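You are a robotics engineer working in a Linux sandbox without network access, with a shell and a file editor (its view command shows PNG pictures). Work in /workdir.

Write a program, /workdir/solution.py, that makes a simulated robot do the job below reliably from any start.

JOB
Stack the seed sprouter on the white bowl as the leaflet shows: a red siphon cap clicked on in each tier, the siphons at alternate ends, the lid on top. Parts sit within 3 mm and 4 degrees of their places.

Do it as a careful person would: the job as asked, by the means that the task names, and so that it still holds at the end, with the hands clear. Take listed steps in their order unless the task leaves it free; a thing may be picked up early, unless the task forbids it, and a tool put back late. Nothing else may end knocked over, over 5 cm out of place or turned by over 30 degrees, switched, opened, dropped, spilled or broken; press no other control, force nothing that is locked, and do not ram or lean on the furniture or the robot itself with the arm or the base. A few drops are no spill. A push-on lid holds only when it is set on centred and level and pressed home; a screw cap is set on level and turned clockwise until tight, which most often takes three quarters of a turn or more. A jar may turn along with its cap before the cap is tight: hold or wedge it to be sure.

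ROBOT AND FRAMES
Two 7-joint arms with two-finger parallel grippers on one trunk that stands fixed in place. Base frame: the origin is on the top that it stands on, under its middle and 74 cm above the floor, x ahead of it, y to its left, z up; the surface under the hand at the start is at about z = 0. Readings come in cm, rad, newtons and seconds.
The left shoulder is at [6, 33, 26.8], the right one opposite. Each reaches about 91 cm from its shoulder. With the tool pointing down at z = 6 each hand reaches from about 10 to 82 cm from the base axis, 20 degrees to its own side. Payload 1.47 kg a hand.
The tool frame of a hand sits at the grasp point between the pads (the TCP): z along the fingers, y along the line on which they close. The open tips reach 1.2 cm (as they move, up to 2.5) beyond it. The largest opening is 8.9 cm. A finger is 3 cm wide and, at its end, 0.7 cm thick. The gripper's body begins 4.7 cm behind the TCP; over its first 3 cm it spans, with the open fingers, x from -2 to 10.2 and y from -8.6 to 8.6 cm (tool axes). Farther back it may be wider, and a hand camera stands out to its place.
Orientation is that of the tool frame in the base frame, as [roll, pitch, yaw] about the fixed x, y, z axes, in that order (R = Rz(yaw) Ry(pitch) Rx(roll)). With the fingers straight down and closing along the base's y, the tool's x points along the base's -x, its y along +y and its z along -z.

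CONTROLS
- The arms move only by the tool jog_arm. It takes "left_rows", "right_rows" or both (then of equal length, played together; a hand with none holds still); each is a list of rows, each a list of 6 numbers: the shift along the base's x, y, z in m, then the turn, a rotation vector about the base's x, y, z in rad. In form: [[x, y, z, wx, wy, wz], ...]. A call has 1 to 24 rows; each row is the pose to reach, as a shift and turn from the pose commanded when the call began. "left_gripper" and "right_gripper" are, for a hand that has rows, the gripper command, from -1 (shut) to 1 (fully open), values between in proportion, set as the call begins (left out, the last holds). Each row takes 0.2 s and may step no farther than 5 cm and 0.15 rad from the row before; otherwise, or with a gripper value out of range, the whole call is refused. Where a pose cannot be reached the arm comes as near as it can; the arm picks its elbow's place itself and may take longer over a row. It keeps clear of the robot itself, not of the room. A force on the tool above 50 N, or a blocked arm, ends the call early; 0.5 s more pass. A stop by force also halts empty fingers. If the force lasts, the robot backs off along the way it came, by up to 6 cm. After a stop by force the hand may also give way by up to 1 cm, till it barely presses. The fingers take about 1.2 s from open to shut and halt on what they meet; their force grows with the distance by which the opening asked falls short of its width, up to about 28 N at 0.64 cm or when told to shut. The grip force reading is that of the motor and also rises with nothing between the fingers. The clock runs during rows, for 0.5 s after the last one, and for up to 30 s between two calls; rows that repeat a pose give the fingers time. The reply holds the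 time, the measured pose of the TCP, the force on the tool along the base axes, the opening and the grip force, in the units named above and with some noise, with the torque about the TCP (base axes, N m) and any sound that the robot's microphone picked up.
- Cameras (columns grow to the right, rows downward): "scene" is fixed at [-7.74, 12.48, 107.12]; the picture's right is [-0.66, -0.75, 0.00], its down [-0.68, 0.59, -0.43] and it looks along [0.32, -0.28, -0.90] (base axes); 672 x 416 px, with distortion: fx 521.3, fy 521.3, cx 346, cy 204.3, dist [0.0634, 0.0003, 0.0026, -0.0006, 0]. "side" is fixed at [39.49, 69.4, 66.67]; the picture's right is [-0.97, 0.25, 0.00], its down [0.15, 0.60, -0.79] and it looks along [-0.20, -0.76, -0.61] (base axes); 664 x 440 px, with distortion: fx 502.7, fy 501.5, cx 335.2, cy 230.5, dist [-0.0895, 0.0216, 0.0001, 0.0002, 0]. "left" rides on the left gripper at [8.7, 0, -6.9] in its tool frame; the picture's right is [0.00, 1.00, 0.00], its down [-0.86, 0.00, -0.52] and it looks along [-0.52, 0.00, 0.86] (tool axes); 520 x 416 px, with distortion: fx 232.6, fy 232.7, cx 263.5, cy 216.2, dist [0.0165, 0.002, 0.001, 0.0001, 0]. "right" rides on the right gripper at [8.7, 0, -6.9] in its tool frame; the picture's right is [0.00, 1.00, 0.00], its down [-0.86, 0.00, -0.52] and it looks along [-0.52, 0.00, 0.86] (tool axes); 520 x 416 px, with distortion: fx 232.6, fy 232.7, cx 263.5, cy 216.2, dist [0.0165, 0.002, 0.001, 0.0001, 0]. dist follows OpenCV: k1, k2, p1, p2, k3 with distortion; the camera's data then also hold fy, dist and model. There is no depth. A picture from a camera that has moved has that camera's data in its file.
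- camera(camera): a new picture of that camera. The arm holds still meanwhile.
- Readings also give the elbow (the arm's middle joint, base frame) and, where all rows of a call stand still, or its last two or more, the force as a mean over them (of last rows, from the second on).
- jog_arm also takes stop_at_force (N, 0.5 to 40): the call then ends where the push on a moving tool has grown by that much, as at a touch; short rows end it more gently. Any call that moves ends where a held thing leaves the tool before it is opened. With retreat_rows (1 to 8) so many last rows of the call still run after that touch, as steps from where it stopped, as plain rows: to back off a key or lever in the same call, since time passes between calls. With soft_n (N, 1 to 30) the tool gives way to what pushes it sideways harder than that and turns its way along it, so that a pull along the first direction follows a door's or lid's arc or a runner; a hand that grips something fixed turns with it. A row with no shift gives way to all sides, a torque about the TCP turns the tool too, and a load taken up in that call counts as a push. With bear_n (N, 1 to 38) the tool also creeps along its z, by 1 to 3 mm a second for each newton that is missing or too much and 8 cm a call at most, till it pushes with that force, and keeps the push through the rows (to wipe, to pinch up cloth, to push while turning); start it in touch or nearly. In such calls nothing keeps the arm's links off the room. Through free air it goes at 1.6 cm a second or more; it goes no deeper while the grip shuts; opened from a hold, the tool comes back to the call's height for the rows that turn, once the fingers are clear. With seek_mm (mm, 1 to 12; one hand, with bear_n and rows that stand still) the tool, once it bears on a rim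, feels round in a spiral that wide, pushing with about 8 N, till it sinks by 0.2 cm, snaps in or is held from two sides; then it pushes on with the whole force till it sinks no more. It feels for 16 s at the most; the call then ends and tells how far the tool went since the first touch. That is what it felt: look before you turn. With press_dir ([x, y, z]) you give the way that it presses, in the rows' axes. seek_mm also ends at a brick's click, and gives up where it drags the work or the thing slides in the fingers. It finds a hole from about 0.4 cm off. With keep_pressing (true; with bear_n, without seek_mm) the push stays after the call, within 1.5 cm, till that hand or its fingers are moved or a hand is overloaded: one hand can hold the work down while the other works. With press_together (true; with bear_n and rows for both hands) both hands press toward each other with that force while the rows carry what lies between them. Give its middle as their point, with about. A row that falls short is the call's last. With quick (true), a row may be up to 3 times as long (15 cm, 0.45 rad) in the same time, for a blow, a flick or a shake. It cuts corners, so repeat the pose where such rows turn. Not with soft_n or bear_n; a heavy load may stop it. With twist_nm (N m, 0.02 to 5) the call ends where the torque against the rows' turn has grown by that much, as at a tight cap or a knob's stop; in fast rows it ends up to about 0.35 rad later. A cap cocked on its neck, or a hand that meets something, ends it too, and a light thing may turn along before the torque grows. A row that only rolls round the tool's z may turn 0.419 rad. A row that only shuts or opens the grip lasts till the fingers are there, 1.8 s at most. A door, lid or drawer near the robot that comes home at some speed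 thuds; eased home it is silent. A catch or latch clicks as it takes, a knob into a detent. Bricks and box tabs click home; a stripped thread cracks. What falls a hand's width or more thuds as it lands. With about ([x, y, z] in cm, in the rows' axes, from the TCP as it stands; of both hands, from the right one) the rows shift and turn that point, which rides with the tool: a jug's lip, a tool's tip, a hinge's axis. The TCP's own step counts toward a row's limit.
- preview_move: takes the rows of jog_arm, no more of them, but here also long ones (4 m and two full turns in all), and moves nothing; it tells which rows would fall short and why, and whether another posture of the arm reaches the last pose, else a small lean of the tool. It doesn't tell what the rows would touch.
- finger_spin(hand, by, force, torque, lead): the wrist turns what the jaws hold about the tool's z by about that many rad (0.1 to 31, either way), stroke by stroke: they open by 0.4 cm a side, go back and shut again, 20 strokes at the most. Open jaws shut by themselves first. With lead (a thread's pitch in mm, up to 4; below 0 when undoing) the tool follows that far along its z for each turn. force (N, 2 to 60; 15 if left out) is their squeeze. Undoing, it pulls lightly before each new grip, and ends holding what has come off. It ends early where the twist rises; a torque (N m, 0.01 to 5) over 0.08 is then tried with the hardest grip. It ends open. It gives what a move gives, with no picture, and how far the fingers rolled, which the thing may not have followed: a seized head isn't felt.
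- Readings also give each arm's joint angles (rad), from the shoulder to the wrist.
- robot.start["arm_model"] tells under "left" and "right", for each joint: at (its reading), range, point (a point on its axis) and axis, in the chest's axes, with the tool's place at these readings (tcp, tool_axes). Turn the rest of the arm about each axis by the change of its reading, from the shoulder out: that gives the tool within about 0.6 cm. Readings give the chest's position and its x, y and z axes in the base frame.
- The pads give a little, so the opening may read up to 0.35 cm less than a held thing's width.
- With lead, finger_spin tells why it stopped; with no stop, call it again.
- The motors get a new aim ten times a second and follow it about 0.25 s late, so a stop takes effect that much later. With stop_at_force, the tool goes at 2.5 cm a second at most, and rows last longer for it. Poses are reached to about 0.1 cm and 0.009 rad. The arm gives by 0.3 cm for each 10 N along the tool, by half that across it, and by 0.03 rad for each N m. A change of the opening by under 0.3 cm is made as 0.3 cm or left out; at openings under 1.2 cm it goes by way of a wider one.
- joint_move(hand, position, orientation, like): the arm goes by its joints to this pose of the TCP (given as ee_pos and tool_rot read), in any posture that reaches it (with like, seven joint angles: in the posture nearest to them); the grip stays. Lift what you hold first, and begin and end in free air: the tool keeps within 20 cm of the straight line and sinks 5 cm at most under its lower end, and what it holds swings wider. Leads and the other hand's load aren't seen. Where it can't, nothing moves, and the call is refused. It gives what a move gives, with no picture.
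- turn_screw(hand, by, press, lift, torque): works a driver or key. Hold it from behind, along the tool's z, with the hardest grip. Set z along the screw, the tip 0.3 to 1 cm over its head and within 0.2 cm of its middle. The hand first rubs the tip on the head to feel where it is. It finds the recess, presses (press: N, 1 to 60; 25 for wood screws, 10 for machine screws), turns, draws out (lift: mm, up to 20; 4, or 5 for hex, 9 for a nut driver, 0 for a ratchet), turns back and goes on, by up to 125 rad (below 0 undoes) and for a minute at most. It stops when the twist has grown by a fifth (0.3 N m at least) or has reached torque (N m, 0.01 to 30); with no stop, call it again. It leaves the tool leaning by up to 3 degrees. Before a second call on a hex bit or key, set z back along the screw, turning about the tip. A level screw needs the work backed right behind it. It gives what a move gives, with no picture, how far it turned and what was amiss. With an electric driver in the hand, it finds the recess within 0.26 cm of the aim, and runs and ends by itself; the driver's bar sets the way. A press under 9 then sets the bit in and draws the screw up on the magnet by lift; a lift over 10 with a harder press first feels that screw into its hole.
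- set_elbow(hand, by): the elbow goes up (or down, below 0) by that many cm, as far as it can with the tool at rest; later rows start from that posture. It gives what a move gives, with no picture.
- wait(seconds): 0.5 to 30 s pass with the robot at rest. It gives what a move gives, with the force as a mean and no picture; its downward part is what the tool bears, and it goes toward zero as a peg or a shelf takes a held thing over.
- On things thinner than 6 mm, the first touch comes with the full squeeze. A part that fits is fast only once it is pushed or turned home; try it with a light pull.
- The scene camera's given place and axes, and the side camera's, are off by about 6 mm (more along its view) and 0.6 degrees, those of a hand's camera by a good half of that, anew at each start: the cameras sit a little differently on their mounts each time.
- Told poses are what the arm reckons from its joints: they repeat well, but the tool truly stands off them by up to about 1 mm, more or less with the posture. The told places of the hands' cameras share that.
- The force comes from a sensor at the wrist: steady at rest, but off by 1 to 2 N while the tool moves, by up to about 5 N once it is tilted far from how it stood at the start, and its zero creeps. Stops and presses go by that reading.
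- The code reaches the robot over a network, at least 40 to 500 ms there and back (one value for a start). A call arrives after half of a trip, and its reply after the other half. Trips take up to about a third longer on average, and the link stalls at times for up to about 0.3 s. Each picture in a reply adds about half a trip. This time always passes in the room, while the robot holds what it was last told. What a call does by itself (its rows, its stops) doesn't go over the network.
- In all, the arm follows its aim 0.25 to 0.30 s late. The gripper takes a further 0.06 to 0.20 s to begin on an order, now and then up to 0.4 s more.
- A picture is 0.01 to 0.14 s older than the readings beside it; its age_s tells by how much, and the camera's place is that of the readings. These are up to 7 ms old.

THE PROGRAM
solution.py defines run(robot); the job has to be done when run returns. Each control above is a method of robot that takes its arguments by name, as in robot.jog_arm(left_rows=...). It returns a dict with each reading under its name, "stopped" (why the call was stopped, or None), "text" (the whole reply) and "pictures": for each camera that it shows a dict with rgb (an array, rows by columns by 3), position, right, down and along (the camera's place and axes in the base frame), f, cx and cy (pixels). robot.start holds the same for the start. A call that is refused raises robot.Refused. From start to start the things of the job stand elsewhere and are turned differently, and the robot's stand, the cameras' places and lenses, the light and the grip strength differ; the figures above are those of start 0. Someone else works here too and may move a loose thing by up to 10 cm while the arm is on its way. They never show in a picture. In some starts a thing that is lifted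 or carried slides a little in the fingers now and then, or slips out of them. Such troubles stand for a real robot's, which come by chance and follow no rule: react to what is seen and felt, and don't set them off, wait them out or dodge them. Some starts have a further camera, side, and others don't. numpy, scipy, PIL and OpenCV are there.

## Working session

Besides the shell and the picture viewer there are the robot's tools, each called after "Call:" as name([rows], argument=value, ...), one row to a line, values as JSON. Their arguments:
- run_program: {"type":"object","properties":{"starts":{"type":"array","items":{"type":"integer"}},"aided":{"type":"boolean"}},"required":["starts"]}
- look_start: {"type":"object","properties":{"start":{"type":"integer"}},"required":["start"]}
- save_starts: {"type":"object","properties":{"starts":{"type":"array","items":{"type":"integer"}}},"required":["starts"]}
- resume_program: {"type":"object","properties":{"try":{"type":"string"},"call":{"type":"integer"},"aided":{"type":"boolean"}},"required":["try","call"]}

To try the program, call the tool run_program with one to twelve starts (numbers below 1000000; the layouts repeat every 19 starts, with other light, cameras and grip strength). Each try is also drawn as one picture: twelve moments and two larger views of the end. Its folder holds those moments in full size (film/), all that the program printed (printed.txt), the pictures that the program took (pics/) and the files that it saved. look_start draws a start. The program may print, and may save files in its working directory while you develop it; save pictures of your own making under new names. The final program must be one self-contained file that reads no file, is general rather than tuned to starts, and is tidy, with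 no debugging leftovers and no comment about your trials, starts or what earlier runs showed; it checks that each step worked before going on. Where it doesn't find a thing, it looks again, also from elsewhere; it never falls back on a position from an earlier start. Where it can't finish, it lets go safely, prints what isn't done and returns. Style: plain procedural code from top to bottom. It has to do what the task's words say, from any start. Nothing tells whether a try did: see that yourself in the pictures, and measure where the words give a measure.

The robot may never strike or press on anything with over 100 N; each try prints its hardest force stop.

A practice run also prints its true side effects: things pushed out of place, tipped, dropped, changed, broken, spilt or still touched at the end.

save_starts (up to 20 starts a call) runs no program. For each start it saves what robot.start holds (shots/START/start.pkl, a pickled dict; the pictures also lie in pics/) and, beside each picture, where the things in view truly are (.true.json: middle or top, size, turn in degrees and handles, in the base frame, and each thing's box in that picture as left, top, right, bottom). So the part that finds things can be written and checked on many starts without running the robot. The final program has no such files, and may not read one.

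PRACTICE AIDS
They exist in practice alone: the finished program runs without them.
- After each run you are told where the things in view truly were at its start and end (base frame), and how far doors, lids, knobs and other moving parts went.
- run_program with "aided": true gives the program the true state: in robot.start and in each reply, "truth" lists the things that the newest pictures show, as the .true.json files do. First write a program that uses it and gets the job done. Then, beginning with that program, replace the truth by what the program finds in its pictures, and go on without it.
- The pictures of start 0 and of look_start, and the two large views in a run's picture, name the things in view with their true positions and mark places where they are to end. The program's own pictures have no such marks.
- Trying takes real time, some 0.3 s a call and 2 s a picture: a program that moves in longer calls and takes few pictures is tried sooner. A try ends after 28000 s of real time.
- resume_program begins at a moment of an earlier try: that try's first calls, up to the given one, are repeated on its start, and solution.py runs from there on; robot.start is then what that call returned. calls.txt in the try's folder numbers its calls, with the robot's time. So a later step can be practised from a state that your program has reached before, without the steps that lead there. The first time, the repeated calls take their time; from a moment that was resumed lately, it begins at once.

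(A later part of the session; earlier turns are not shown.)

```bash
cd /workdir && cat src/f_caps.py src/g_run.py dev_wrap.py build.py
```

```text
# ---------------------------------------------------------------- caps

def cap_height(upward):
    """How high a cap's middle is over its lowest point, given the upward part of its axis."""
    return CAP_RADIUS * np.sqrt(max(1 - upward ** 2, 0)) + CAP_HALF * abs(upward)


def pad_place(axis, leans, aside=0.0):
    """Where in the tool frame to hold a cap so that the finger tips stay off the table at both leans.

    Also gives how firm that hold is, from 0 to 1.
    """
    tip = tip_reach(2 * CAP_RADIUS)
    x, z = np.meshgrid(np.arange(-2, 2.01, 0.05), tip + np.arange(-1.2, 1.2, 0.05))
    middle = np.stack([x, 0 * x, z], -1).reshape(-1, 3)
    firm = firmness(middle, axis) - (0.3 if aside else 0.02) * np.abs(middle[:, 0] - aside)
    for lean, spare in zip(leans, (0.12, -0.05)):
        up = tool_axes(0, lean)[2]
        firm[tip * up[2] - PAD_HALF * abs(up[0]) - middle @ up + cap_height(axis @ up) < spare] = -1
    return middle[firm.argmax()], firm.max()


def upright_lean(axis):
    """The lean of the tool at which a cap with this axis in the tool frame stands upright."""
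    return np.degrees(np.arctan2(axis[0], -axis[2]))


def turning_grips(cap):
    """Ways to take a cap across its side in order to stand it up, or to turn it halfway there."""
    axis = cap["R"][:, 2]
    heading = np.degrees(np.arctan2(axis[1], axis[0]))
    options, holds = [], {}
    for lean in LEANS:
        for yaw in range(0, 360, 30) if abs(axis[2]) > 0.96 else (heading, heading + 180):
            R = tool_axes(yaw, lean)
            standing = upright_lean(axis @ R)
            for cost, then in ((0, round(standing)), (4, round(wrap(standing + 90))), (4, round(wrap(standing - 90)))):
                for aside in (0.0, 0.9, -0.9) if lean == then == 0 else (0.0,):
                    if min(LEANS) <= then <= max(LEANS):
                        key = (lean, then, aside, round(standing))
                        holds[key] = holds.get(key) or pad_place(axis @ R, (lean, then), aside)
                        middle, firm = holds[key]
                        if firm > 0.15:
                            extra = 1 - firm + 2 * abs(aside) + max(-30 - min(lean, then), 0) / 20
                            options.append({**grip(cap, cap["p"] - R @ middle, R, OPEN_GAP["cap"], cost + extra), "then": then})
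    return options


def carrying_grips(cap):
    """Ways to take a cap anyhow, best across its side or its ends, only to lay it down in a better place."""
    axis = cap["R"][:, 2]
    heading = np.degrees(np.arctan2(axis[1], axis[0]))
    options = []
    for lean, aside in [(lean, 0.0) for lean in LEANS] + [(0, 0.9), (0, -0.9)]:
        middle = pad_place(np.array([0.0, 1.0, 0.0]), (lean, lean), aside)[0]
        for swing in range(0, 360, 15):
            R = tool_axes(heading + swing, lean)
            across = abs(axis @ R[:, 1])
            cost = 2 * abs(aside) + abs(lean) / 40 + 8 * across * np.sqrt(max(1 - across ** 2, 0))
            cost += 12.0 if axis[2] < -0.7 else 5.5
            options.append({**grip(cap, cap["p"] - R @ middle, R, 3.7, cost), "then": lean})
    return options


def set_down_plan(hand, load, lean, spare):
    """Where to set a held cap down at this lean; a lying one has to lie so that it can be stood up from there."""
    options, onward = [], []
    for place in free_places("cap") or state["places"][:1]:
        for yaw in range(0, 360, 30):
            R = tool_axes(yaw, lean)
            axis = R @ load["R"][:, 2]
            goal = thing("cap", place["p"] + UP * cap_height(axis[2]), R @ load["R"])
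            p = goal["p"] - R @ load["p"]
            options.append({"cost": 0.0, "route": [(p, R), hover_over(p, R, OPEN_GAP["cap"], load)]})
            for swing, later in ((180, 55), (0, -30)):
                R = tool_axes(np.degrees(np.arctan2(axis[1], axis[0])) + swing, later)
                onward.append([(goal["p"] + UP * 0.6 - 2 * R[:, 2], R)])
    if options and axis[2] < 0.7:
        costs = best_postures(hand, onward, OPEN_GAP["cap"], None, spare, -0.5)[0].reshape(-1, 2).min(1)
        options = [{**option, "cost": min(cost, 5.0)} for option, cost in zip(options, costs)]
    return choose(hand, options, OPEN_GAP["cap"], spare=spare)


def regrasp_plan(cap, hand):
    """The best way for this hand to take a cap and set it down nearer to upright."""
    options = turning_grips(cap) + carrying_grips(cap)
    costs, postures = best_postures(hand, [option["route"] for option in options], 3.5, None, [cap], -0.5)
    costs += [option["cost"] + busy_penalty(hand) for option in options]
    best, onward = None, {}
    for k in np.argsort(costs):
        if costs[k] + 0.3 > (best["cost"] if best else 1e3):
            break
        option, load = options[k], squared(options[k]["load"])
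        key = (option["then"], *np.round(load["R"][:, 2], 1))
        if key not in onward:
            onward[key] = set_down_plan(hand, load, option["then"], [cap])
        if onward[key]:
            best = cheapest([best, {**option, "cost": costs[k] + onward[key]["cost"], "hand": hand, "posture": postures[k]}])
    return best


def direct_plan(cap, hand):
    """The best way for this hand to take an upright cap from above and bring it to its spigot."""
    if cap["R"][2, 2] < 0.96 or not cap["sure"]:
        return None
    p = cap["p"] + UP * (tip_reach(2 * CAP_RADIUS) - 0.2)
    options = [grip(cap, p, tool_axes(yaw), OPEN_GAP["cap"], busy_penalty(hand)) for yaw in range(0, 360, 15)]
    onward = choose(hand, seat_options(options[0]["load"]), 2 * CAP_RADIUS, spare=stack_parts())
    plan = choose(hand, options, OPEN_GAP["cap"], spare=[cap]) if onward else None
    return plan and {**plan, "cost": plan["cost"] + onward["cost"]}


def take_cap(cap, plan):
    """Go over a cap, see that it is still there, and pick it up."""
    hand = plan["hand"]
    if not travel(plan):
        return False
    set_gap(hand, plan["gap"])
    seen = fit([take_picture(hand)], cap, (0.2, 0.2, 0.08, 0.002, 0.002, 0.03), (8, 4, 2, 2), frame=(cap["p"], np.eye(3)))
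    log("   cap from hover", seen["p"] - cap["p"], "found", seen["found"], off_truth(seen))
    if seen["found"] < 0.45 or np.linalg.norm(seen["p"] - cap["p"]) > 0.7:
        state["failed"].append((cap["p"], pose(hand)[1], False))
        return False
    cap.update(p=seen["p"], R=seen["R"])
    return take(cap, plan)


def set_cap_down(hand, lean):
    """Set the held cap down on a free place at this lean of the tool; gives the cap as it should then be."""
    plan = set_down_plan(hand, state["load"][hand], lean, [])
    if not (plan and travel(plan) and holding(hand)):
        return None
    p, R = plan["route"][0]
    short = lower(hand, p - UP * 0.6, R, touch=3.0) - 0.6
    log("  set down", short, opening(hand))
    if not holding(hand) or short > 1.0:
        return None
    rise(hand, 0.05)
    cap = held(hand)
    let_go(hand)
    state["caps"].append(cap)
    return cap


def set_on_spigot(hand):
    """Slip the held cap over the top tier's spigot and let go of it there."""
    state["heard"] = ""
    for _ in range(2):
        seat = bring_to_stack(hand)
        if seat is None:
            break
        p, R = tool_for(seat, state["load"][hand])
        settle(hand, p + UP * 3.0, R)
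        if not jog(hand, p + UP * 1.7, R, pace=0.15, stop_at_force=3.5):
            lower(hand, p - UP * 0.4, R)
        log("  cap touch", pose(hand)[0] - p, force(hand))
        if holding(hand) and 0.6 < pose(hand)[0][2] - p[2] < 2.2:
            call("jog_arm", **{hand + "_rows": [[0.0] * 6] * 4}, bear_n=10, seek_mm=5)
            log("  seek", pose(hand)[0] - p, force(hand))
        if not holding(hand):
            break
        if pose(hand)[0][2] - p[2] < 0.6:
            let_go(hand)
            return True
        rise(hand, 3.0)
    return False


def cap_in_tier(view):
    """The cap that a picture shows in the top tier, if any, and whether it is on the spigot."""
    top = stack_top()
    for spot in red_spots(view, top["p"][2] - 1.8):
        where = (spot["p"] - top["p"]) @ top["R"]
        if across_outline(where) < 0:
            log("  cap in tier", where, spot["area"])
            return thing("cap", spot["p"], np.eye(3)), np.linalg.norm((where - SPIGOT)[:2]) < 0.45
    return None, False


def press_cap():
    """Press the cap on the spigot with the shut finger tips till it clicks home."""
    tips = thing("cap", UP * (tip_reach(0) + CAP_HALF), tool_axes(0))
    plan = cheapest(choose(hand, [{**option, "cost": option["cost"] + busy_penalty(hand)} for option in seat_options(tips)],
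                           0.0, spare=stack_parts()) for hand in HANDS)
    view = look(plan)
    if view and find_stack(view) and cap_in_tier(view)[1]:
        hand = plan["hand"]
        set_gap(hand, 0)
        p, R = tool_for(seats("cap")[plan["way"]], tips)
        if settle(hand, p + UP * 2.0, R) and 0.1 < lower(hand, p - UP * 0.5, R) < 1.4:
            press(hand, 46)
        rise(hand, 5.0, pace=0.8)


def bring_cap(cap):
    """Take a cap, set it down and take it again till it stands upright in the hand; then set it on the spigot."""
    hands = HANDS
    for _ in range(5):
        if cap is None or not inspect_cap(cap, hands):
            break
        plan = cheapest(direct_plan(cap, hand) for hand in HANDS) or cheapest(regrasp_plan(cap, hand) for hand in HANDS)
        log("  cap plan", plan and (plan["hand"], round(plan["cost"], 2), plan.get("then"), plan["load"]["p"], plan["load"]["R"][:, 2], plan["posture"]))
        if plan is None or not take_cap(cap, plan):
            break
        if "then" not in plan:
            return set_on_spigot(plan["hand"])
        cap, hands = set_cap_down(plan["hand"], plan["then"]), [plan["hand"]]
    return False


def fit_siphon(attempt):
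    """Set a cap on the top tier's spigot and click it home."""
    caps = sorted(state["caps"], key=lambda cap: np.linalg.norm(cap["p"] - stack_top()["p"]))
    if caps and not state["capped"]:
        state["capped"] = bring_cap(state["astray"] or caps[attempt // 3 % len(caps)])
    if state["capped"] and not clicked():
        press_cap()
    view = look_at_stack() if state["capped"] and clicked() else None
    if not (view and cap_in_tier(view)[1]):
        return False
    state.update(clicked=state["clicked"] + 1, capped=False, heard="")
    return True
# ---------------------------------------------------------------- the job

def look_again(kind, thorough):
    """After a failed step: put down what is held and find everything anew; tells whether the step is done after all."""
    for hand in HANDS:
        put_back(hand)
    if kind == "cap":
        view = look_at_stack()
        if view:
            cap, state["capped"] = cap_in_tier(view)
            state["astray"] = None if state["capped"] else cap
    elif kind is not None and check_top(kind):
        return True
    if thorough or not survey():
        survey(thorough=True)
    if state["astray"] is not None:
        astray = state["astray"]
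        for item in obstacles():
            if item["kind"] == kind and np.linalg.norm((item["p"] - astray["p"])[:2]) < (2 if kind == "cap" else 7):
                forget(item)
        if kind == "lid":
            state["lid"] = astray
        else:
            state[kind + "s"].append(astray)
    return False


def persist(step, kind, tries):
    """Try a step till it is seen to have worked."""
    for attempt in range(tries):
        log("STEP", step.__name__, attempt, "level", state["level"])
        try:
            if step(attempt) or look_again(kind, attempt % 4 == 3):
                state["astray"] = None
                return True
        except state["robot"].Refused as refusal:
            print("A call was refused:", refusal)
    return False


def get_ready(attempt):
    """Find the parts, learn how the hand cameras sit, and see which way round the bowl stands."""
    if attempt == 0 and not survey():
        return False
    for hand in HANDS:
        if state["bowl"] is None or not (state["mount"][hand].any() or calibrate(hand)):
            return False
    log("dot", state["dot"])
    if state["dot"] < 0:
        state["bowl"]["R"] = state["bowl"]["R"] @ turn("z", 180)
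    return True


def run(robot):
    state.update(robot=robot, read=dict(robot.start), wood={}, mount={hand: np.zeros(6) for hand in HANDS},
                 load={hand: None for hand in HANDS}, bowl=None, leaflet=None, lid=None, tiers=[], caps=[],
                 level=0, clicked=0, capped=False, plumb=None, dot=0.0, heard="", astray=None, taken=None, places=[], failed=[],
                 unreached={hand: [] for hand in HANDS})
    # Till the walls are seen, the arms go no farther out than they stand at the start.
    centres, radii = robot_balls("right", joints("right"), WIDE)[:2]
    state.update(front=62.0, side=min(-47.0, (centres[0, :, 1] - radii).min() - 0.5))
    steps = [("finding the parts", get_ready, None, 5)]
    for number in (1, 2, 3):
        steps += [(f"tier {number}", stack_tier, "tier", 8), (f"the cap of tier {number}", fit_siphon, "cap", 12)]
    steps.append(("the lid", close_lid, "lid", 8))
    while steps and persist(*steps[0][1:]):
        steps.pop(0)
    try:
        for hand in sorted(HANDS, key=busy_penalty):
            put_back(hand)
            go_to(hand, LOOKOUT)
    except robot.Refused as refusal:
        print("A call was refused:", refusal)
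    print("Not done: " + ", ".join(step[0] for step in steps) + "." if steps else "The sprouter is stacked.")

# ---- development harness (not part of the final program)
import pickle as _pickle, time as _time, traceback as _tb
np.set_printoptions(precision=2, suppress=True, linewidth=220, legacy="1.25")
_LOG = open('log.txt', 'w')
class _Rec:
    def __init__(self, robot):
        self._r = robot; self.start = robot.start; self.Refused = robot.Refused; self.tape = []; self.truth = robot.start.get('truth')
        self._keep('start', {}, robot.start)
    def _keep(self, name, kw, reply):
        r = {k: v for k, v in reply.items() if k != 'pictures'}
        r['pictures'] = {c: {k: (v if k != 'rgb' else int(v.astype(np.int64).sum())) for k, v in p.items()} for c, p in (reply.get('pictures') or {}).items()}
        self.tape.append((name, kw, r))
    def __getattr__(self, name):
        f = getattr(self._r, name)
        def g(**kw):
            try: reply = f(**kw)
            except self.Refused as e:
                self.tape.append((name, kw, str(e))); raise
            self._keep(name, kw, reply)
            if name == 'camera': self.truth = reply.get('truth')
            if reply.get('stopped') and 'stop_at_force' not in kw: log('   STOPPED', name, reply['stopped'])
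            for l in reply.get('text', '').split('\n'):
                if 'leant' in l: log('   LEANT', l); print('LEANT', len(self.tape) - 1, l)
            if 'heard' in reply.get('text', ''): log('   HEARD', [l for l in reply['text'].split('\n') if 'heard' in l], reply.get('heard'))
            return reply
        return g
def log(*a):
    r = state.get('robot')
    print('[%d %.0fs]' % (len(r.tape) - 1, state['read'].get('clock', 0)) if hasattr(r, 'tape') else '', *[round(float(x), 2) if isinstance(x, (float, np.floating)) else x for x in a], flush=True, file=_LOG)
def off_truth(item):
    t = getattr(state['robot'], 'truth', None)
    if not t: return ''
    name, dz = {'bowl': ('drip bowl', 2.4), 'tier': ('sprouting tier', 2), 'lid': ('sprouter lid', -0.55), 'cap': ('siphon cap', 0)}[item['kind']]
    mid = item['p'] - item['R'][:, 2] * dz
    c = [x for x in t if x['name'] == name]
    if not c: return ''
    x = min(c, key=lambda x: np.linalg.norm(mid - x['centre']))
    return 'ERR %s yaw %.0f tilt %s' % (mid - x['centre'], wrap(yaw_of(item['R']) - x['yaw']) if item['kind'] != 'cap' else 0, x['tilt'])
_run = run
def run(robot):
    rec = _Rec(robot); t0 = _time.process_time()
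    try: _run(rec)
    except Exception: print(_tb.format_exc())
    finally:
        print('cpu', round(_time.process_time() - t0, 1))
        if getattr(robot, 'replaying', 0) is not True: _pickle.dump(rec.tape, open('tape.pkl', 'wb'))
import sys,glob,re
mode=sys.argv[1]
parts=[open(f).read().rstrip('\n') for f in sorted(glob.glob('/workdir/src/[a-z]_*.py'))]
text='\n\n\n'.join(parts)+'\n'
if mode=='dev':
    for f in sys.argv[2:]: text+='\n\n'+open(f).read()
    text+=open('/workdir/dev_wrap.py').read()
else:
    text=''.join(l for l in text.splitlines(True) if not l.lstrip().startswith('log('))
compile(text,'solution.py','exec')
open('/workdir/solution.py','w').write(text)
print(mode,len(text.splitlines()),'lines')
```

```bash
cd /workdir && python build.py dev && cat dev_log.sh
```

```text
dev 1909 lines
#!/bin/bash
# usage: dev_log.sh rundir [from] [to]
grep -v -e "cap fits" -e "   press " -e " dot side" -e "   bowl " -e " spigot " $(ls runs/$1*/log.txt runs/$1*/printed.txt 2>/dev/null | head -1) | sed -e 's/array(//g' -e 's/  */ /g' -e 's/\(\.[0-9][0-9]\)[0-9]*/\1/g' | cut -c1-${W:-200} | awk -v a=${2:-0} -v b=${3:-99999} '{n=substr($1,2)+0; if (n>=a && n<=b) print}'
```

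Call:
run_program(starts=[23,2,38,10,15,12,8,11], aided=true)

```text
start 23: the program ran to its end; ended at 666 s after 479 calls; force stops 0; side effects: none; picture: runs/019_start23/film.png
truly, at the start (base frame, cm): drip bowl middle [33.4, 5.2, 2.4], turned 113.0 degrees; sprouting tier middle [37.0, 22.6, 2.9], turned -2.0 degrees; sprouting tier middle [41.7, 40.7, 2.9], turned 73.0 degrees; sprouting tier middle [39.9, -12.8, 2.9], turned 0.0 degrees; sprouter lid middle [42.6, -28.3, 2.4], turned -82.0 degrees; siphon cap middle [27.6, -9.3, 1.8], turned -87.0 degrees; siphon cap middle [29.5, -17.8, 1.8], turned -26.0 degrees; siphon cap middle [23.1, -21.6, 1.1], turned -171.0 degrees; sprouter leaflet middle [62.5, 13.1, 13.3], turned -92.0 degrees; tray board middle [37.3, 29.2, 0.5], turned -92.0 degrees; siphon board middle [36.9, -19.4, 0.5], turned -90.0 degrees
truly, at the end (base frame, cm): drip bowl middle [33.4, 5.2, 2.4], turned 113.0 degrees; sprouting tier middle [33.6, 5.2, 9.6], turned -67.0 degrees; sprouting tier middle [33.6, 5.3, 13.0], turned 113.0 degrees; sprouting tier middle [33.5, 5.2, 6.2], turned 113.0 degrees; sprouter lid middle [33.7, 5.2, 15.9], turned -68.0 degrees; siphon cap middle [31.6, 9.6, 6.1], turned 121.0 degrees; siphon cap middle [35.4, 0.8, 9.5], turned 110.0 degrees; siphon cap middle [31.8, 9.7, 12.9], turned -65.0 degrees; tray board middle [37.3, 29.2, 0.5], turned -92.0 degrees; siphon board middle [36.9, -19.4, 0.5], turned -90.0 degrees; sprouter leaflet middle [62.5, 13.1, 13.3], turned -92.0 degrees
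The sprouter is stacked.
cpu 14.4

start 2: the program ran to its end; ended at 798 s after 516 calls; force stops 0; side effects: none; picture: runs/019_start2/film.png
truly, at the start (base frame, cm): drip bowl middle [40.4, -4.9, 2.4], turned 72.0 degrees; sprouting tier middle [36.6, 13.7, 2.9], turned 0.0 degrees; sprouting tier middle [32.2, 28.8, 2.9], turned 46.0 degrees; sprouting tier middle [39.9, -22.8, 2.9], turned 0.0 degrees; sprouter lid middle [43.1, -39.7, 2.4], turned 108.0 degrees; siphon cap middle [29.3, -24.1, 1.8], turned 12.0 degrees; siphon cap middle [28.1, -32.3, 1.8], turned -153.0 degrees; siphon cap middle [22.8, -35.8, 1.1], turned -156.0 degrees; siphon board middle [36.9, -29.4, 0.5], turned -90.0 degrees; sprouter leaflet middle [62.0, -8.0, 13.3], turned -88.0 degrees; tray board middle [36.6, 20.3, 0.5], turned -90.0 degrees
truly, at the end (base frame, cm): drip bowl middle [30.1, -7.0, 2.4], turned 89.0 degrees; sprouting tier middle [30.1, -7.0, 9.6], turned -89.0 degrees; sprouting tier middle [30.2, -7.0, 13.0], turned 91.0 degrees; sprouting tier middle [30.1, -7.0, 6.2], turned 90.0 degrees; sprouter lid middle [30.2, -7.1, 15.9], turned 90.0 degrees; siphon cap middle [30.0, -2.2, 6.1], turned -98.0 degrees; siphon cap middle [30.2, -11.8, 9.5], turned 53.0 degrees; siphon cap middle [30.2, -2.2, 12.9], turned -121.0 degrees; siphon board middle [36.9, -29.4, 0.5], turned -90.0 degrees; tray board middle [36.6, 20.3, 0.5], turned -90.0 degrees
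The sprouter is stacked.
cpu 16.9

start 38: the program ran to its end; ended at 701 s after 500 calls; force stops 0; side effects: none; picture: runs/019_start38/film.png
truly, at the start (base frame, cm): drip bowl middle [23.4, -9.1, 2.4], turned -172.0 degrees; sprouting tier middle [25.7, 9.5, 2.9], turned -138.0 degrees; sprouting tier middle [34.6, 24.0, 2.9], turned -13.0 degrees; sprouting tier middle [29.9, -27.8, 2.9], turned 0.0 degrees; sprouter lid middle [36.8, -45.2, 2.4], turned -164.0 degrees; siphon cap middle [17.7, -28.4, 2.0], turned -90.0 degrees; siphon cap middle [19.0, -32.3, 1.8], turned 22.0 degrees; siphon cap middle [16.7, -36.2, 1.8], turned 101.0 degrees; sprouter leaflet middle [51.9, -10.1, 13.3], turned -93.0 degrees; siphon board middle [26.9, -34.4, 0.5], turned -90.0 degrees; tray board middle [27.7, 14.5, 0.5], turned -102.0 degrees
truly, at the end (base frame, cm): drip bowl middle [32.0, -10.0, 2.4], turned -172.0 degrees; sprouting tier middle [32.1, -10.0, 9.6], turned 8.0 degrees; sprouting tier middle [32.1, -10.0, 13.0], turned -172.0 degrees; sprouting tier middle [32.0, -10.0, 6.2], turned -173.0 degrees; sprouter lid middle [32.1, -10.0, 15.9], turned -171.0 degrees; siphon cap middle [27.2, -10.6, 6.1], turned -172.0 degrees; siphon cap middle [36.8, -9.3, 9.5], turned -171.0 degrees; siphon cap middle [27.3, -10.7, 12.9], turned -177.0 degrees; siphon board middle [26.9, -34.4, 0.5], turned -90.0 degrees; sprouter leaflet middle [51.9, -10.1, 13.3], turned -93.0 degrees; tray board middle [27.7, 14.5, 0.5], turned -102.0 degrees
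The sprouter is stacked.
cpu 16.5

start 10: the program ran to its end; ended at 838 s after 559 calls; force stops 0; side effects: none; picture: runs/019_start10/film.png
truly, at the start (base frame, cm): drip bowl middle [23.8, 5.0, 2.4], turned 103.0 degrees; sprouting tier middle [28.6, 21.7, 2.9], turned 4.0 degrees; sprouting tier middle [27.6, 34.8, 2.9], turned 4.0 degrees; sprouting tier middle [29.9, -12.6, 2.9], turned -2.0 degrees; sprouter lid middle [32.1, -32.5, 2.3], turned 163.0 degrees; siphon cap middle [17.7, -12.8, 2.0], turned -92.0 degrees; siphon cap middle [18.1, -20.7, 1.8], turned -111.0 degrees; siphon cap middle [10.3, -23.3, 0.9], turned -70.0 degrees; sprouter leaflet middle [51.4, 7.0, 13.3], turned -87.0 degrees; siphon board middle [26.7, -19.1, 0.5], turned -92.0 degrees; tray board middle [28.1, 28.2, 0.5], turned -86.0 degrees
truly, at the end (base frame, cm): drip bowl middle [23.8, 5.0, 2.4], turned 103.0 degrees; sprouting tier middle [23.8, 5.1, 9.6], turned -77.0 degrees; sprouting tier middle [23.8, 5.1, 13.0], turned 103.0 degrees; sprouting tier middle [23.7, 5.0, 6.2], turned 103.0 degrees; sprouter lid middle [23.8, 5.0, 15.9], turned -77.0 degrees; siphon cap middle [22.7, 9.7, 6.1], turned -164.0 degrees; siphon cap middle [22.7, 9.7, 12.9], turned 36.0 degrees; tray board middle [28.1, 28.2, 0.5], turned -86.0 degrees; siphon board middle [26.7, -19.1, 0.5], turned -92.0 degrees; sprouter leaflet middle [51.4, 7.0, 13.3], turned -87.0 degrees
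The sprouter is stacked.
cpu 19.8

start 15: the program ran to its end; ended at 1324 s after 807 calls; force stops 0; side effects: none; picture: runs/019_start15/film.png
truly, at the start (base frame, cm): drip bowl middle [29.4, 4.6, 2.4], turned -94.0 degrees; sprouting tier middle [27.5, 20.8, 2.9], turned -177.0 degrees; sprouting tier middle [27.9, 41.4, 2.9], turned 46.0 degrees; sprouting tier middle [34.1, -13.6, 2.9], turned -7.0 degrees; sprouter lid middle [34.5, -29.4, 2.4], turned -30.0 degrees; siphon cap middle [23.0, -7.8, 1.8], turned -33.0 degrees; siphon cap middle [22.9, -15.8, 1.8], turned -128.0 degrees; siphon cap middle [17.1, -21.2, 0.9], turned -83.0 degrees; sprouter leaflet middle [57.8, 3.6, 13.3], turned -89.0 degrees; tray board middle [29.9, 31.1, 0.5], turned -88.0 degrees; siphon board middle [30.4, -19.8, 0.5], turned -97.0 degrees
truly, at the end (base frame, cm): drip bowl middle [29.4, 4.6, 2.4], turned -94.0 degrees; sprouting tier middle [29.5, 4.7, 9.6], turned 86.0 degrees; sprouting tier middle [29.5, 4.6, 13.0], turned -94.0 degrees; sprouting tier middle [29.5, 4.7, 6.2], turned -94.0 degrees; sprouter lid middle [34.5, -29.4, 2.4], turned -30.0 degrees; siphon cap middle [29.1, -0.1, 6.1], turned 95.0 degrees; siphon cap middle [29.8, 9.5, 9.5], turned -31.0 degrees; siphon cap middle [17.0, -22.2, 0.8], turned -23.0 degrees; tray board middle [29.9, 31.1, 0.5], turned -88.0 degrees; siphon board middle [30.4, -19.9, 0.5], turned -97.0 degrees
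Not done: the cap of tier 3, the lid.
cpu 40.1

start 12: the program ran to its end; ended at 635 s after 410 calls; force stops 0; side effects: none; picture: runs/019_start12/film.png
truly, at the start (base frame, cm): drip bowl middle [32.6, 0.1, 2.4], turned 150.0 degrees; sprouting tier middle [35.0, 16.1, 2.9], turned -3.0 degrees; sprouting tier middle [39.1, 31.6, 2.9], turned -92.0 degrees; sprouting tier middle [35.2, -16.0, 2.9], turned 173.0 degrees; sprouter lid middle [34.9, -31.0, 2.4], turned 0.0 degrees; siphon cap middle [22.7, -18.4, 2.0], turned -90.0 degrees; siphon cap middle [22.7, -24.4, 2.0], turned -90.0 degrees; siphon cap middle [19.0, -27.5, 1.2], turned -170.0 degrees; siphon board middle [31.9, -24.4, 0.5], turned -90.0 degrees; sprouter leaflet middle [56.4, 0.1, 13.3], turned -90.0 degrees; tray board middle [35.4, 22.7, 0.5], turned -93.0 degrees
truly, at the end (base frame, cm): drip bowl middle [32.6, 0.1, 2.4], turned 150.0 degrees; sprouting tier middle [32.7, 0.0, 9.6], turned -30.0 degrees; sprouting tier middle [32.7, 0.1, 13.0], turned 150.0 degrees; sprouting tier middle [32.7, 0.1, 6.2], turned 150.0 degrees; sprouter lid middle [32.7, 0.1, 15.9], turned -30.0 degrees; siphon cap middle [28.5, 2.4, 6.1], turned -120.0 degrees; siphon cap middle [36.9, -2.4, 9.5], turned -77.0 degrees; siphon cap middle [28.5, 2.5, 12.9], turned 145.0 degrees; siphon board middle [31.9, -24.4, 0.5], turned -90.0 degrees; tray board middle [35.4, 22.7, 0.5], turned -93.0 degrees
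The sprouter is stacked.
cpu 11.3

start 8: the program ran to its end; ended at 849 s after 505 calls; force stops 0; side effects: none; picture: runs/019_start8/film.png
truly, at the start (base frame, cm): drip bowl middle [26.4, 11.2, 2.4], turned -37.0 degrees; sprouting tier middle [26.9, 28.0, 2.9], turned 0.0 degrees; sprouting tier middle [30.4, 46.3, 2.9], turned -162.0 degrees; sprouting tier middle [30.0, -7.1, 2.9], turned 0.0 degrees; sprouter lid middle [29.6, -23.4, 2.4], turned -55.0 degrees; siphon cap middle [19.3, -1.8, 1.8], turned 57.0 degrees; siphon cap middle [17.8, -13.7, 2.0], turned -90.0 degrees; siphon cap middle [10.7, -23.7, 0.9], turned 44.0 degrees; sprouter leaflet middle [51.0, 11.7, 13.3], turned -92.0 degrees; siphon board middle [27.0, -13.7, 0.5], turned -90.0 degrees; tray board middle [26.9, 34.6, 0.5], turned -90.0 degrees
truly, at the end (base frame, cm): drip bowl middle [26.4, 11.2, 2.4], turned -37.0 degrees; sprouting tier middle [26.6, 11.1, 9.6], turned 144.0 degrees; sprouting tier middle [26.5, 11.1, 13.0], turned -36.0 degrees; sprouting tier middle [26.5, 11.2, 6.2], turned -36.0 degrees; sprouter lid middle [26.5, 11.0, 15.9], turned -36.0 degrees; siphon cap middle [30.4, 8.3, 6.1], turned -36.0 degrees; siphon cap middle [22.7, 14.0, 9.5], turned -126.0 degrees; siphon cap middle [30.4, 8.3, 12.9], turned -70.0 degrees; tray board middle [26.9, 34.6, 0.5], turned -90.0 degrees; sprouter leaflet middle [51.0, 11.7, 13.3], turned -92.0 degrees; siphon board middle [27.0, -13.7, 0.5], turned -90.0 degrees
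LEANT 55 the right forearm leant on something, up to 30 N
The sprouter is stacked.
cpu 16.6

start 11: the program ran to its end; ended at 703 s after 490 calls; force stops 0; side effects: none; picture: runs/019_start11/film.png
truly, at the start (base frame, cm): drip bowl middle [25.6, 9.7, 2.4], turned -99.0 degrees; sprouting tier middle [27.2, 26.9, 2.9], turned -5.0 degrees; sprouting tier middle [27.7, 44.7, 2.9], turned -77.0 degrees; sprouting tier middle [31.1, -7.7, 2.9], turned -1.0 degrees; sprouter lid middle [32.0, -24.8, 2.4], turned 12.0 degrees; siphon cap middle [21.0, -6.4, 1.8], turned 60.0 degrees; siphon cap middle [18.8, -14.1, 2.0], turned -91.0 degrees; siphon cap middle [10.9, -21.4, 0.9], turned -134.0 degrees; sprouter leaflet middle [49.7, 21.4, 13.3], turned -90.0 degrees; siphon board middle [28.0, -14.3, 0.5], turned -91.0 degrees; tray board middle [27.8, 33.5, 0.5], turned -95.0 degrees
truly, at the end (base frame, cm): drip bowl middle [25.6, 9.7, 2.4], turned -98.0 degrees; sprouting tier middle [25.7, 9.6, 9.6], turned 82.0 degrees; sprouting tier middle [25.7, 9.6, 13.0], turned -98.0 degrees; sprouting tier middle [25.7, 9.6, 6.2], turned -98.0 degrees; sprouter lid middle [25.7, 9.7, 15.9], turned 81.0 degrees; siphon cap middle [25.0, 4.8, 6.1], turned -45.0 degrees; siphon cap middle [26.4, 14.4, 9.5], turned -17.0 degrees; siphon cap middle [25.0, 4.9, 12.9], turned -18.0 degrees; sprouter leaflet middle [49.7, 21.4, 13.3], turned -90.0 degrees; tray board middle [27.8, 33.5, 0.5], turned -95.0 degrees; siphon board middle [28.0, -14.3, 0.5], turned -91.0 degrees
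LEANT 53 the right forearm leant on something, up to 29 N
The sprouter is stacked.
cpu 16.8
```

```bash
cd /workdir && ls runs/019_start15 && W=220 ./dev_log.sh 019_start15 330 900 | head -150
```

```text
calls.txt
film
film.png
log.txt
pics
printed.txt
solution.py
tape.pkl
[334 562s] stack [29.4 4.78 11.56] 86.32 shift [-0.1 0. -0.01] found 1.0 0.04 tilt 0.01 ERR [-0.1 -0.02 -0.04] yaw 0 tilt 0
[337 567s] in hand [2.04 4.87 0.52] shift [0.05 0.01 0.02] turn [-0.14 -0.06 0.08] found 0.99 0.07 ERR [-0.02 -0.01 -0.05] yaw 0 tilt 0
[341 574s] lowered [ 0.07 -0.08 0.41] [0.5 0.3 1. ] True
[341 574s] nest 0.01 [-0.05, 0.13, -0.04]
[347 582s] on stack tier [0.17 0.07 0.04] yaw -0.08 tilt 0.1 found 0.97 0.04 ERR [-0.04 0.01 0. ] yaw 0 tilt 0
[347 582s] STEP fit_siphon 0 level 3
[353 592s] cap [ 17.07 -21.23 0.95] [ 0.13 -0.99 0. ] found 0.84 0.05 ERR [-0.03 -0.03 0.05] yaw 0 tilt 90
[356 596s] cap [ 17.05 -21.23 0.92] [ 0.14 -0.99 0. ] found 0.86 0.04 ERR [-0.05 -0.03 0.02] yaw 0 tilt 90
[356 596s] end 1.0 facing 0.53 ratio 1.02
[356 596s] cap plan ('left', 5.22, 15, [-0.2, 0. , 2.1]), [0.97, 0. , 0.26]), [ 1.34, 0.3 , 0.03, 2.16, 0.02, 0.42, -0.09]))
[360 602s] cap from hover [ 0. 0.04 -0.01] found 0.85 ERR [-0.05 0.01 0.02] yaw 0 tilt 90
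[365 611s] lowered [-0. 0.03 0.66] [0.8 0.4 0.5] True
[371 620s] stack [29.45 4.66 14.98] -93.7 shift [-0.01 0.05 -0.03] found 0.99 0.02 tilt 0.01 ERR [-0.05 0.06 -0.02] yaw 0 tilt 0
[377 627s] survey ('lid', [ 34.4, -29.3, 1.8]), 0.95) ('tier', [ 34.4, -28.5, 4.9]), 0.48) ('tier', [30.4, 6.3, 4.9]), 0.45) ('tier', [ 6. , -32.5, 4.9]), 0.42) ('tier', [51.2, 19.9, 4.9]), 0.4) ('tier', [ 51.2, -12.5, 4
[377 627s] STEP fit_siphon 1 level 3
[385 640s] cap [ 17.05 -21.16 0.77] [-0.14 0.99 0. ] found 0.92 0.05 ERR [-0.05 0.04 -0.13] yaw 0 tilt 90
[385 640s] end 1.0 facing 0.51 ratio 0.96
[389 646s] cap [ 17.04 -21.19 0.86] [ 0.14 -0.99 0. ] found 0.94 0.03 ERR [-0.06 0.01 -0.04] yaw 0 tilt 90
[389 646s] end -1.0 facing 0.52 ratio 0.9
[389 646s] end 1.0 facing 0.54 ratio 1.13
[392 652s] cap [ 17.04 -21.2 0.85] [ 0.15 -0.99 0. ] found 0.94 0.03 ERR [-0.06 0. -0.05] yaw 0 tilt 90
[392 652s] end -1.0 facing 0.52 ratio 0.91
[392 652s] end 1.0 facing 0.54 ratio 1.09
[392 652s] end -1.0 facing 0.45 ratio 0.75
[392 652s] cap plan ('left', 7.11, -15, [0. , 0. , 2.15]), [ 0., 1., -0.]), [ 1.28, 0.46, -0. , 1.83, 0.33, 0.92, 1.21]))
[396 659s] cap from hover [-0.03 -0.02 -0. ] found 0.83 ERR [-0.1 -0.01 -0.05] yaw 0 tilt 90
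[401 669s] lowered [-0.02 -0.04 0.7 ] [1. 0.7 1.4] True
[407 676s] stack [29.46 4.64 14.98] -93.81 shift [ 0.01 -0.02 0.01] found 1.0 0.02 tilt 0.03 ERR [-0.04 0.03 -0.02] yaw 0 tilt 0
[413 685s] survey ('lid', [ 34.4, -29.3, 1.8]), 0.96) ('tier', [ 34.4, -28.5, 4.9]), 0.5) ('tier', [30. , 6.3, 4.9]), 0.46) ('tier', [ 6. , -32.5, 4.9]), 0.43) ('tier', [51.2, 19.9, 4.9]), 0.4) ('tier', [ 51.2, -12.5, 4.
[413 685s] STEP fit_siphon 2 level 3
[421 697s] cap [ 17.04 -21.17 0.77] [-0.13 0.99 0. ] found 0.93 0.05 ERR [-0.06 0.03 -0.13] yaw 0 tilt 90
[421 697s] end 1.0 facing 0.51 ratio 0.97
[425 704s] cap [ 17.04 -21.21 0.84] [ 0.14 -0.99 0. ] found 0.93 0.03 ERR [-0.06 -0.01 -0.06] yaw 0 tilt 90
[425 704s] end -1.0 facing 0.52 ratio 0.88
[425 704s] end 1.0 facing 0.54 ratio 1.1
[425 704s] cap plan ('left', 9.28, 15, [-0.2, -0. , 2.1]), [0.97, 0. , 0.26]), [ 1.34, 0.3 , 0.03, 2.16, 0.02, 0.42, -0.09]))
[429 710s] cap from hover [ 0.01 -0. -0. ] found 0.94 ERR [-0.05 -0.01 -0.07] yaw 0 tilt 90
[434 720s] lowered [-0. -0.04 0.78] [0.5 0.3 0.1] True
[440 728s] stack [29.45 4.63 14.97] -93.77 shift [-0.01 -0. -0.01] found 0.99 0.02 tilt 0.01 ERR [-0.06 0.03 -0.03] yaw 0 tilt 0
[446 735s] survey ('lid', [ 34.4, -29.3, 1.8]), 0.95) ('tier', [ 34.4, -28.5, 4.9]), 0.49) ('tier', [30. , 6.3, 4.9]), 0.47) ('tier', [ 6. , -32.5, 4.9]), 0.42) ('tier', [51.2, 19.9, 4.9]), 0.4) ('tier', [ 51.2, -12.5, 4
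[446 735s] STEP fit_siphon 3 level 3
[454 749s] cap [ 17.06 -21.14 0.79] [-0.13 0.99 0. ] found 0.88 0.05 ERR [-0.04 0.06 -0.11] yaw 0 tilt 90
[454 749s] end 1.0 facing 0.52 ratio 0.85
[458 756s] cap [ 17.05 -21.19 0.86] [ 0.13 -0.99 0. ] found 0.94 0.03 ERR [-0.05 0.01 -0.04] yaw 0 tilt 90
[458 756s] end -1.0 facing 0.52 ratio 0.81
[458 756s] end 1.0 facing 0.54 ratio 1.17
[458 756s] cap plan ('left', 10.28, -15, [ 0. , -0. , 2.15]), [ 0.48, 0.87, -0.13]), [1.19, 0.56, 0.11, 1.66, 0.16, 1.1 , 0.82]))
[462 763s] cap from hover [-0.04 0. -0.01] found 0.81 ERR [-0.09 0.01 -0.04] yaw 0 tilt 90
[467 772s] lowered [ 0.04 -0.03 0.71] [0.9 1. 1.5] True
[473 780s] stack [29.44 4.63 15.01] -93.85 shift [-0. -0. 0.04] found 1.0 0.02 tilt 0.03 ERR [-0.06 0.03 0.01] yaw 0 tilt 0
[501 821s] survey ('lid', [ 34.4, -29.3, 1.8]), 0.96) ('tier', [30. , 6.3, 4.9]), 0.46) ('tier', [51.2, 19.9, 4.9]), 0.41) ('tier', [ 34.8, -28.9, 4.9]), 0.39) ('tier', [ 6. , -32.5, 4.9]), 0.39) ('tier', [ 51.6, -12.1, 
[501 821s] STEP fit_siphon 4 level 3
[509 835s] cap [ 17.05 -21.16 0.73] [-0.13 0.99 0. ] found 0.88 0.05 ERR [-0.05 0.04 -0.17] yaw 0 tilt 90
[509 835s] end 1.0 facing 0.51 ratio 0.96
[513 843s] cap [ 17.03 -21.19 0.84] [ 0.14 -0.99 0. ] found 0.92 0.03 ERR [-0.07 0.01 -0.06] yaw 0 tilt 90
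[513 843s] end -1.0 facing 0.52 ratio 0.88
[513 843s] end 1.0 facing 0.54 ratio 1.09
[513 843s] cap plan ('left', 10.22, -15, [ 0. , -0. , 2.15]), [ 0.84, 0.5 , -0.22]), [ 0.95, 0.68, 0.49, 1.53, -0.19, 1.24, 0.55]))
[517 849s] cap from hover [-0.01 -0. -0.01] found 0.94 ERR [-0.08 0.01 -0.07] yaw 0 tilt 90
[522 859s] lowered [ 0.06 -0.05 0.71] [0.9 0.4 0.7] True
[528 867s] stack [29.45 4.64 15. ] -93.81 shift [ 0.01 0.01 -0.01] found 1.0 0.02 tilt 0.02 ERR [-0.05 0.04 -0. ] yaw 0 tilt 0
[534 876s] survey ('lid', [ 34.4, -29.3, 1.8]), 0.96) ('tier', [ 34.4, -28.5, 4.9]), 0.52) ('tier', [30. , 6.3, 4.9]), 0.46) ('tier', [ 6. , -32.5, 4.9]), 0.42) ('tier', [51.2, 19.9, 4.9]), 0.4) ('tier', [ 51.2, -12.5, 4
[534 876s] STEP fit_siphon 5 level 3
[542 888s] cap [ 17.05 -21.14 0.82] [-0.13 0.99 0. ] found 0.88 0.05 ERR [-0.05 0.06 -0.08] yaw 0 tilt 90
[542 888s] end 1.0 facing 0.51 ratio 0.91
[546 895s] cap [ 17.04 -21.19 0.89] [ 0.13 -0.99 0. ] found 0.92 0.03 ERR [-0.06 0.01 -0.01] yaw 0 tilt 90
[546 895s] end -1.0 facing 0.52 ratio 0.85
[546 895s] end 1.0 facing 0.53 ratio 1.0
[546 895s] cap plan ('left', 10.52, -15, [ 0. , -0. , 2.15]), [-0.48, 0.87, 0.13]), [1.09, 0.39, 0.22, 1.99, 0.26, 0.69, 1.75]))
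[550 902s] cap from hover [-0.01 0. -0.01] found 0.96 ERR [-0.08 0.01 -0.02] yaw 0 tilt 90
[555 912s] lowered [ 0.06 -0.04 0.68] [0.7 0.7 0.4] True
[557 915s] shut 0.0 [1.1 1.2 5.8] [ 0.25 -0. 3.18]
[564 925s] stack [29.45 4.64 15. ] -93.78 shift [0.01 0.01 0. ] found 1.0 0.02 tilt 0.03 ERR [-0.05 0.04 -0. ] yaw 0 tilt 0
[570 934s] survey ('lid', [ 34.4, -29.3, 1.8]), 0.95) ('tier', [ 34.4, -28.5, 4.9]), 0.49) ('tier', [30. , 6.3, 4.9]), 0.46) ('tier', [ 6. , -32.5, 4.9]), 0.41) ('tier', [51.2, 19.9, 4.9]), 0.4) ('tier', [ 51.2, -12.5, 4
[570 934s] STEP fit_siphon 6 level 3
[578 946s] cap [ 16.97 -22.09 0.85] [0.42 0.91 0. ] found 0.86 0.05 ERR [-0.03 0.11 0.05] yaw 0 tilt 90
[582 956s] cap [ 16.97 -22.09 0.81] [0.42 0.91 0. ] found 0.88 0.04 ERR [-0.03 0.11 0.01] yaw 0 tilt 90
[582 956s] end 1.0 facing 0.57 ratio 0.67
[582 956s] cap plan ('left', 5.59, -15, [0.2, 0. , 2.1]), [-0.97, 0. , 0.26]), [1.27, 0.35, 0.07, 2.06, 0.27, 0.54, 2.25]))
[586 962s] cap from hover [-0.06 -0.07 -0.01] found 0.9 ERR [-0.09 0.04 0. ] yaw 0 tilt 90
[591 972s] lowered [ 0.03 -0.03 0.77] [0.5 0.6 0.8] True
[597 979s] stack [29.47 4.67 15. ] -93.79 shift [ 0.02 0.03 -0. ] found 1.0 0.02 tilt 0.02 ERR [-0.03 0.07 -0. ] yaw 0 tilt 0
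[603 988s] survey ('lid', [ 34.4, -29.3, 1.8]), 0.95) ('tier', [ 34.4, -28.5, 4.9]), 0.48) ('tier', [30. , 6.3, 4.9]), 0.46) ('tier', [ 6. , -32.5, 4.9]), 0.42) ('tier', [51.2, 19.9, 4.9]), 0.4) ('tier', [ 51.2, -12.5, 4
[603 988s] STEP fit_siphon 7 level 3
[611 1001s] cap [ 16.96 -22.11 0.82] [0.42 0.91 0. ] found 0.88 0.05 ERR [-0.04 0.09 0.02] yaw 0 tilt 90
[615 1011s] cap [ 16.95 -22.08 0.82] [0.41 0.91 0. ] found 0.88 0.04 ERR [-0.05 0.12 0.02] yaw 0 tilt 90
[615 1011s] end 1.0 facing 0.57 ratio 0.68
[615 1011s] cap plan ('left', 9.58, -15, [0.2, 0. , 2.1]), [-0.97, 0. , 0.26]), [1.27, 0.35, 0.07, 2.07, 0.27, 0.54, 2.26]))
[619 1017s] cap from hover [-0.03 -0.05 -0.01] found 0.92 ERR [-0.07 0.07 0.01] yaw 0 tilt 90
[622 1024s] lowered [ 0.02 -0.01 0.78] [0.8 1.2 0.8] True
[628 1032s] stack [29.43 4.65 14.99] -93.77 shift [-0.04 -0.02 -0.01] found 1.0 0.02 tilt 0.02 ERR [-0.07 0.05 -0.01] yaw 0 tilt 0
[655 1071s] survey ('lid', [ 34.4, -29.3, 1.8]), 0.96) ('tier', [30. , 6.3, 4.9]), 0.46) ('tier', [51.2, 19.9, 4.9]), 0.41) ('tier', [ 6. , -32.5, 4.9]), 0.4) ('tier', [ 34.8, -28.9, 4.9]), 0.39) ('tier', [ 51.6, -12.1, 
[655 1071s] STEP fit_siphon 8 level 3
[663 1085s] cap [ 16.97 -22.1 0.83] [0.4 0.92 0. ] found 0.91 0.05 ERR [-0.03 0.1 0.03] yaw 0 tilt 90
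[667 1094s] cap [ 16.98 -22.09 0.81] [0.4 0.92 0. ] found 0.91 0.04 ERR [-0.02 0.11 0.01] yaw 0 tilt 90
[667 1094s] end 1.0 facing 0.57 ratio 0.7
[667 1094s] cap plan ('left', 11.19, -15, [0. , 0. , 2.15]), [0., 1., 0.]), [1.21, 0.59, 0.11, 1.61, 0.16, 1.12, 0.81]))
[671 1101s] cap from hover [-0.07 -0.03 -0. ] found 0.77 ERR [-0.09 0.08 0.01] yaw 0 tilt 90
[676 1111s] lowered [0. 0.01 0.76] [1.2 0.4 1.3] True
[682 1119s] stack [29.47 4.63 15. ] -93.79 shift [ 0.04 -0.02 0.02] found 1.0 0.02 tilt 0.02 ERR [-0.03 0.03 0. ] yaw 0 tilt 0
[688 1127s] survey ('lid', [ 34.4, -29.3, 1.8]), 0.95) ('tier', [ 34.4, -28.5, 4.9]), 0.5) ('tier', [30. , 6.3, 4.9]), 0.46) ('tier', [ 6. , -32.5, 4.9]), 0.42) ('tier', [51.2, 19.9, 4.9]), 0.4) ('tier', [ 51.2, -12.5, 4
[688 1127s] STEP fit_siphon 9 level 3
[696 1140s] cap [ 16.96 -22.12 0.79] [0.39 0.92 0. ] found 0.91 0.05 ERR [-0.04 0.08 -0.01] yaw 0 tilt 90
[696 1140s] end 1.0 facing 0.33 ratio 1.08
[700 1149s] cap [ 16.93 -22.15 0.83] [-0.39 -0.92 0. ] found 0.92 0.04 ERR [-0.07 0.05 0.03] yaw 0 tilt 90
[700 1149s] end -1.0 facing 0.33 ratio 1.1
[700 1149s] end -1.0 facing 0.57 ratio 0.58
[700 1149s] cap plan ('left', 12.72, -30, [0.15, 0. , 2.45]), [-0.75, 0.5 , 0.43]), [1.12, 0.4 , 0.11, 2. , 0.73, 0.73, 1.31]))
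[704 1155s] cap from hover [-0.04 0.01 -0.02] found 0.79 ERR [-0.11 0.06 0.01] yaw 0 tilt 90
[707 1163s] lowered [-0.03 -0.07 0.77] [1.1 0.7 1.9] True
[713 1171s] stack [29.43 4.61 14.98] -93.76 shift [-0.04 -0.02 -0.02] found 0.99 0.02 tilt 0.02 ERR [-0.07 0.01 -0.02] yaw 0 tilt 0
[719 1178s] survey ('lid', [ 34.8, -29.3, 1.8]), 0.94) ('tier', [ 34.8, -28.5, 4.9]), 0.49) ('tier', [30. , 6.3, 4.9]), 0.46) ('tier', [ 6. , -32.5, 4.9]), 0.42) ('tier', [51.2, 19.9, 4.9]), 0.4) ('tier', [ 51.2, -12.5, 
[719 1178s] STEP fit_siphon 10 level 3
[727 1192s] cap [ 16.96 -22.11 0.84] [0.41 0.91 0. ] found 0.89 0.05 ERR [-0.04 0.09 0.04] yaw 0 tilt 90
[731 1202s] cap [ 16.96 -22.1 0.8 ] [0.4 0.92 0. ] found 0.91 0.04 ERR [-0.04 0.1 -0. ] yaw 0 tilt 90
[731 1202s] end 1.0 facing 0.57 ratio 0.68
[731 1202s] cap plan ('left', 13.59, -15, [ 0.2, -0. , 2.1]), [-0.97, 0. , 0.26]), [1.28, 0.35, 0.06, 2.07, 0.27, 0.53, 2.27]))
[735 1207s] cap from hover [-0.02 -0.07 -0.01] found 0.94 ERR [-0.06 0.03 -0.01] yaw 0 tilt 90
[740 1217s] lowered [0.02 0.08 0.79] [0.2 0.6 1.1] True
[746 1225s] stack [29.46 4.64 14.98] -93.81 shift [0.04 0.03 0. ] found 1.0 0.02 tilt 0.02 ERR [-0.04 0.04 -0.02] yaw 0 tilt 0
[752 1233s] survey ('lid', [ 34.4, -29.3, 1.8]), 0.95) ('tier', [ 34.4, -28.5, 4.9]), 0.52) ('tier', [30.4, 6.3, 4.9]), 0.45) ('tier', [ 6. , -32.5, 4.9]), 0.43) ('tier', [51.2, 19.9, 4.9]), 0.4) ('tier', [ 51.2, -12.5, 
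[752 1233s] STEP fit_siphon 11 level 3
[760 1247s] cap [ 16.96 -22.09 0.83] [0.4 0.92 0. ] found 0.88 0.05 ERR [-0.04 0.11 0.03] yaw 0 tilt 90
[760 1247s] end 1.0 facing 0.33 ratio 1.06
[764 1256s] cap [ 16.96 -22.08 0.83] [0.4 0.92 0. ] found 0.9 0.04 ERR [-0.04 0.12 0.03] yaw 0 tilt 90
[764 1256s] end 1.0 facing 0.33 ratio 1.06
[764 1256s] end 1.0 facing 0.57 ratio 0.73
[764 1256s] cap plan ('left', 14.61, -15, [ 0. , -0. , 2.15]), [-0.48, 0.87, 0.13]), [1.27, 0.49, 0.01, 1.78, 0.31, 0.94, 1.2 ]))
[768 1263s] cap from hover [-0.05 -0.05 -0.01] found 0.85 ERR [-0.09 0.07 0.02] yaw 0 tilt 90
[773 1273s] lowered [ 0.05 -0.06 0.75] [0.3 0.6 1.1] True
[779 1281s] stack [29.42 4.63 14.99] -93.84 shift [-0.04 -0.01 0.01] found 1.0 0.02 tilt 0.04 ERR [-0.08 0.03 -0.01] yaw 0 tilt 0
[807 1324s] survey ('lid', [ 34.4, -29.3, 1.8]), 0.96) ('tier', [30. , 6.3, 4.9]), 0.46) ('tier', [51.2, 19.9, 4.9]), 0.41) ('tier', [ 6. , -32.5, 4.9]), 0.4) ('tier', [ 34.8, -28.9, 4.9]), 0.39) ('tier', [ 51.6, -12.1, 
```

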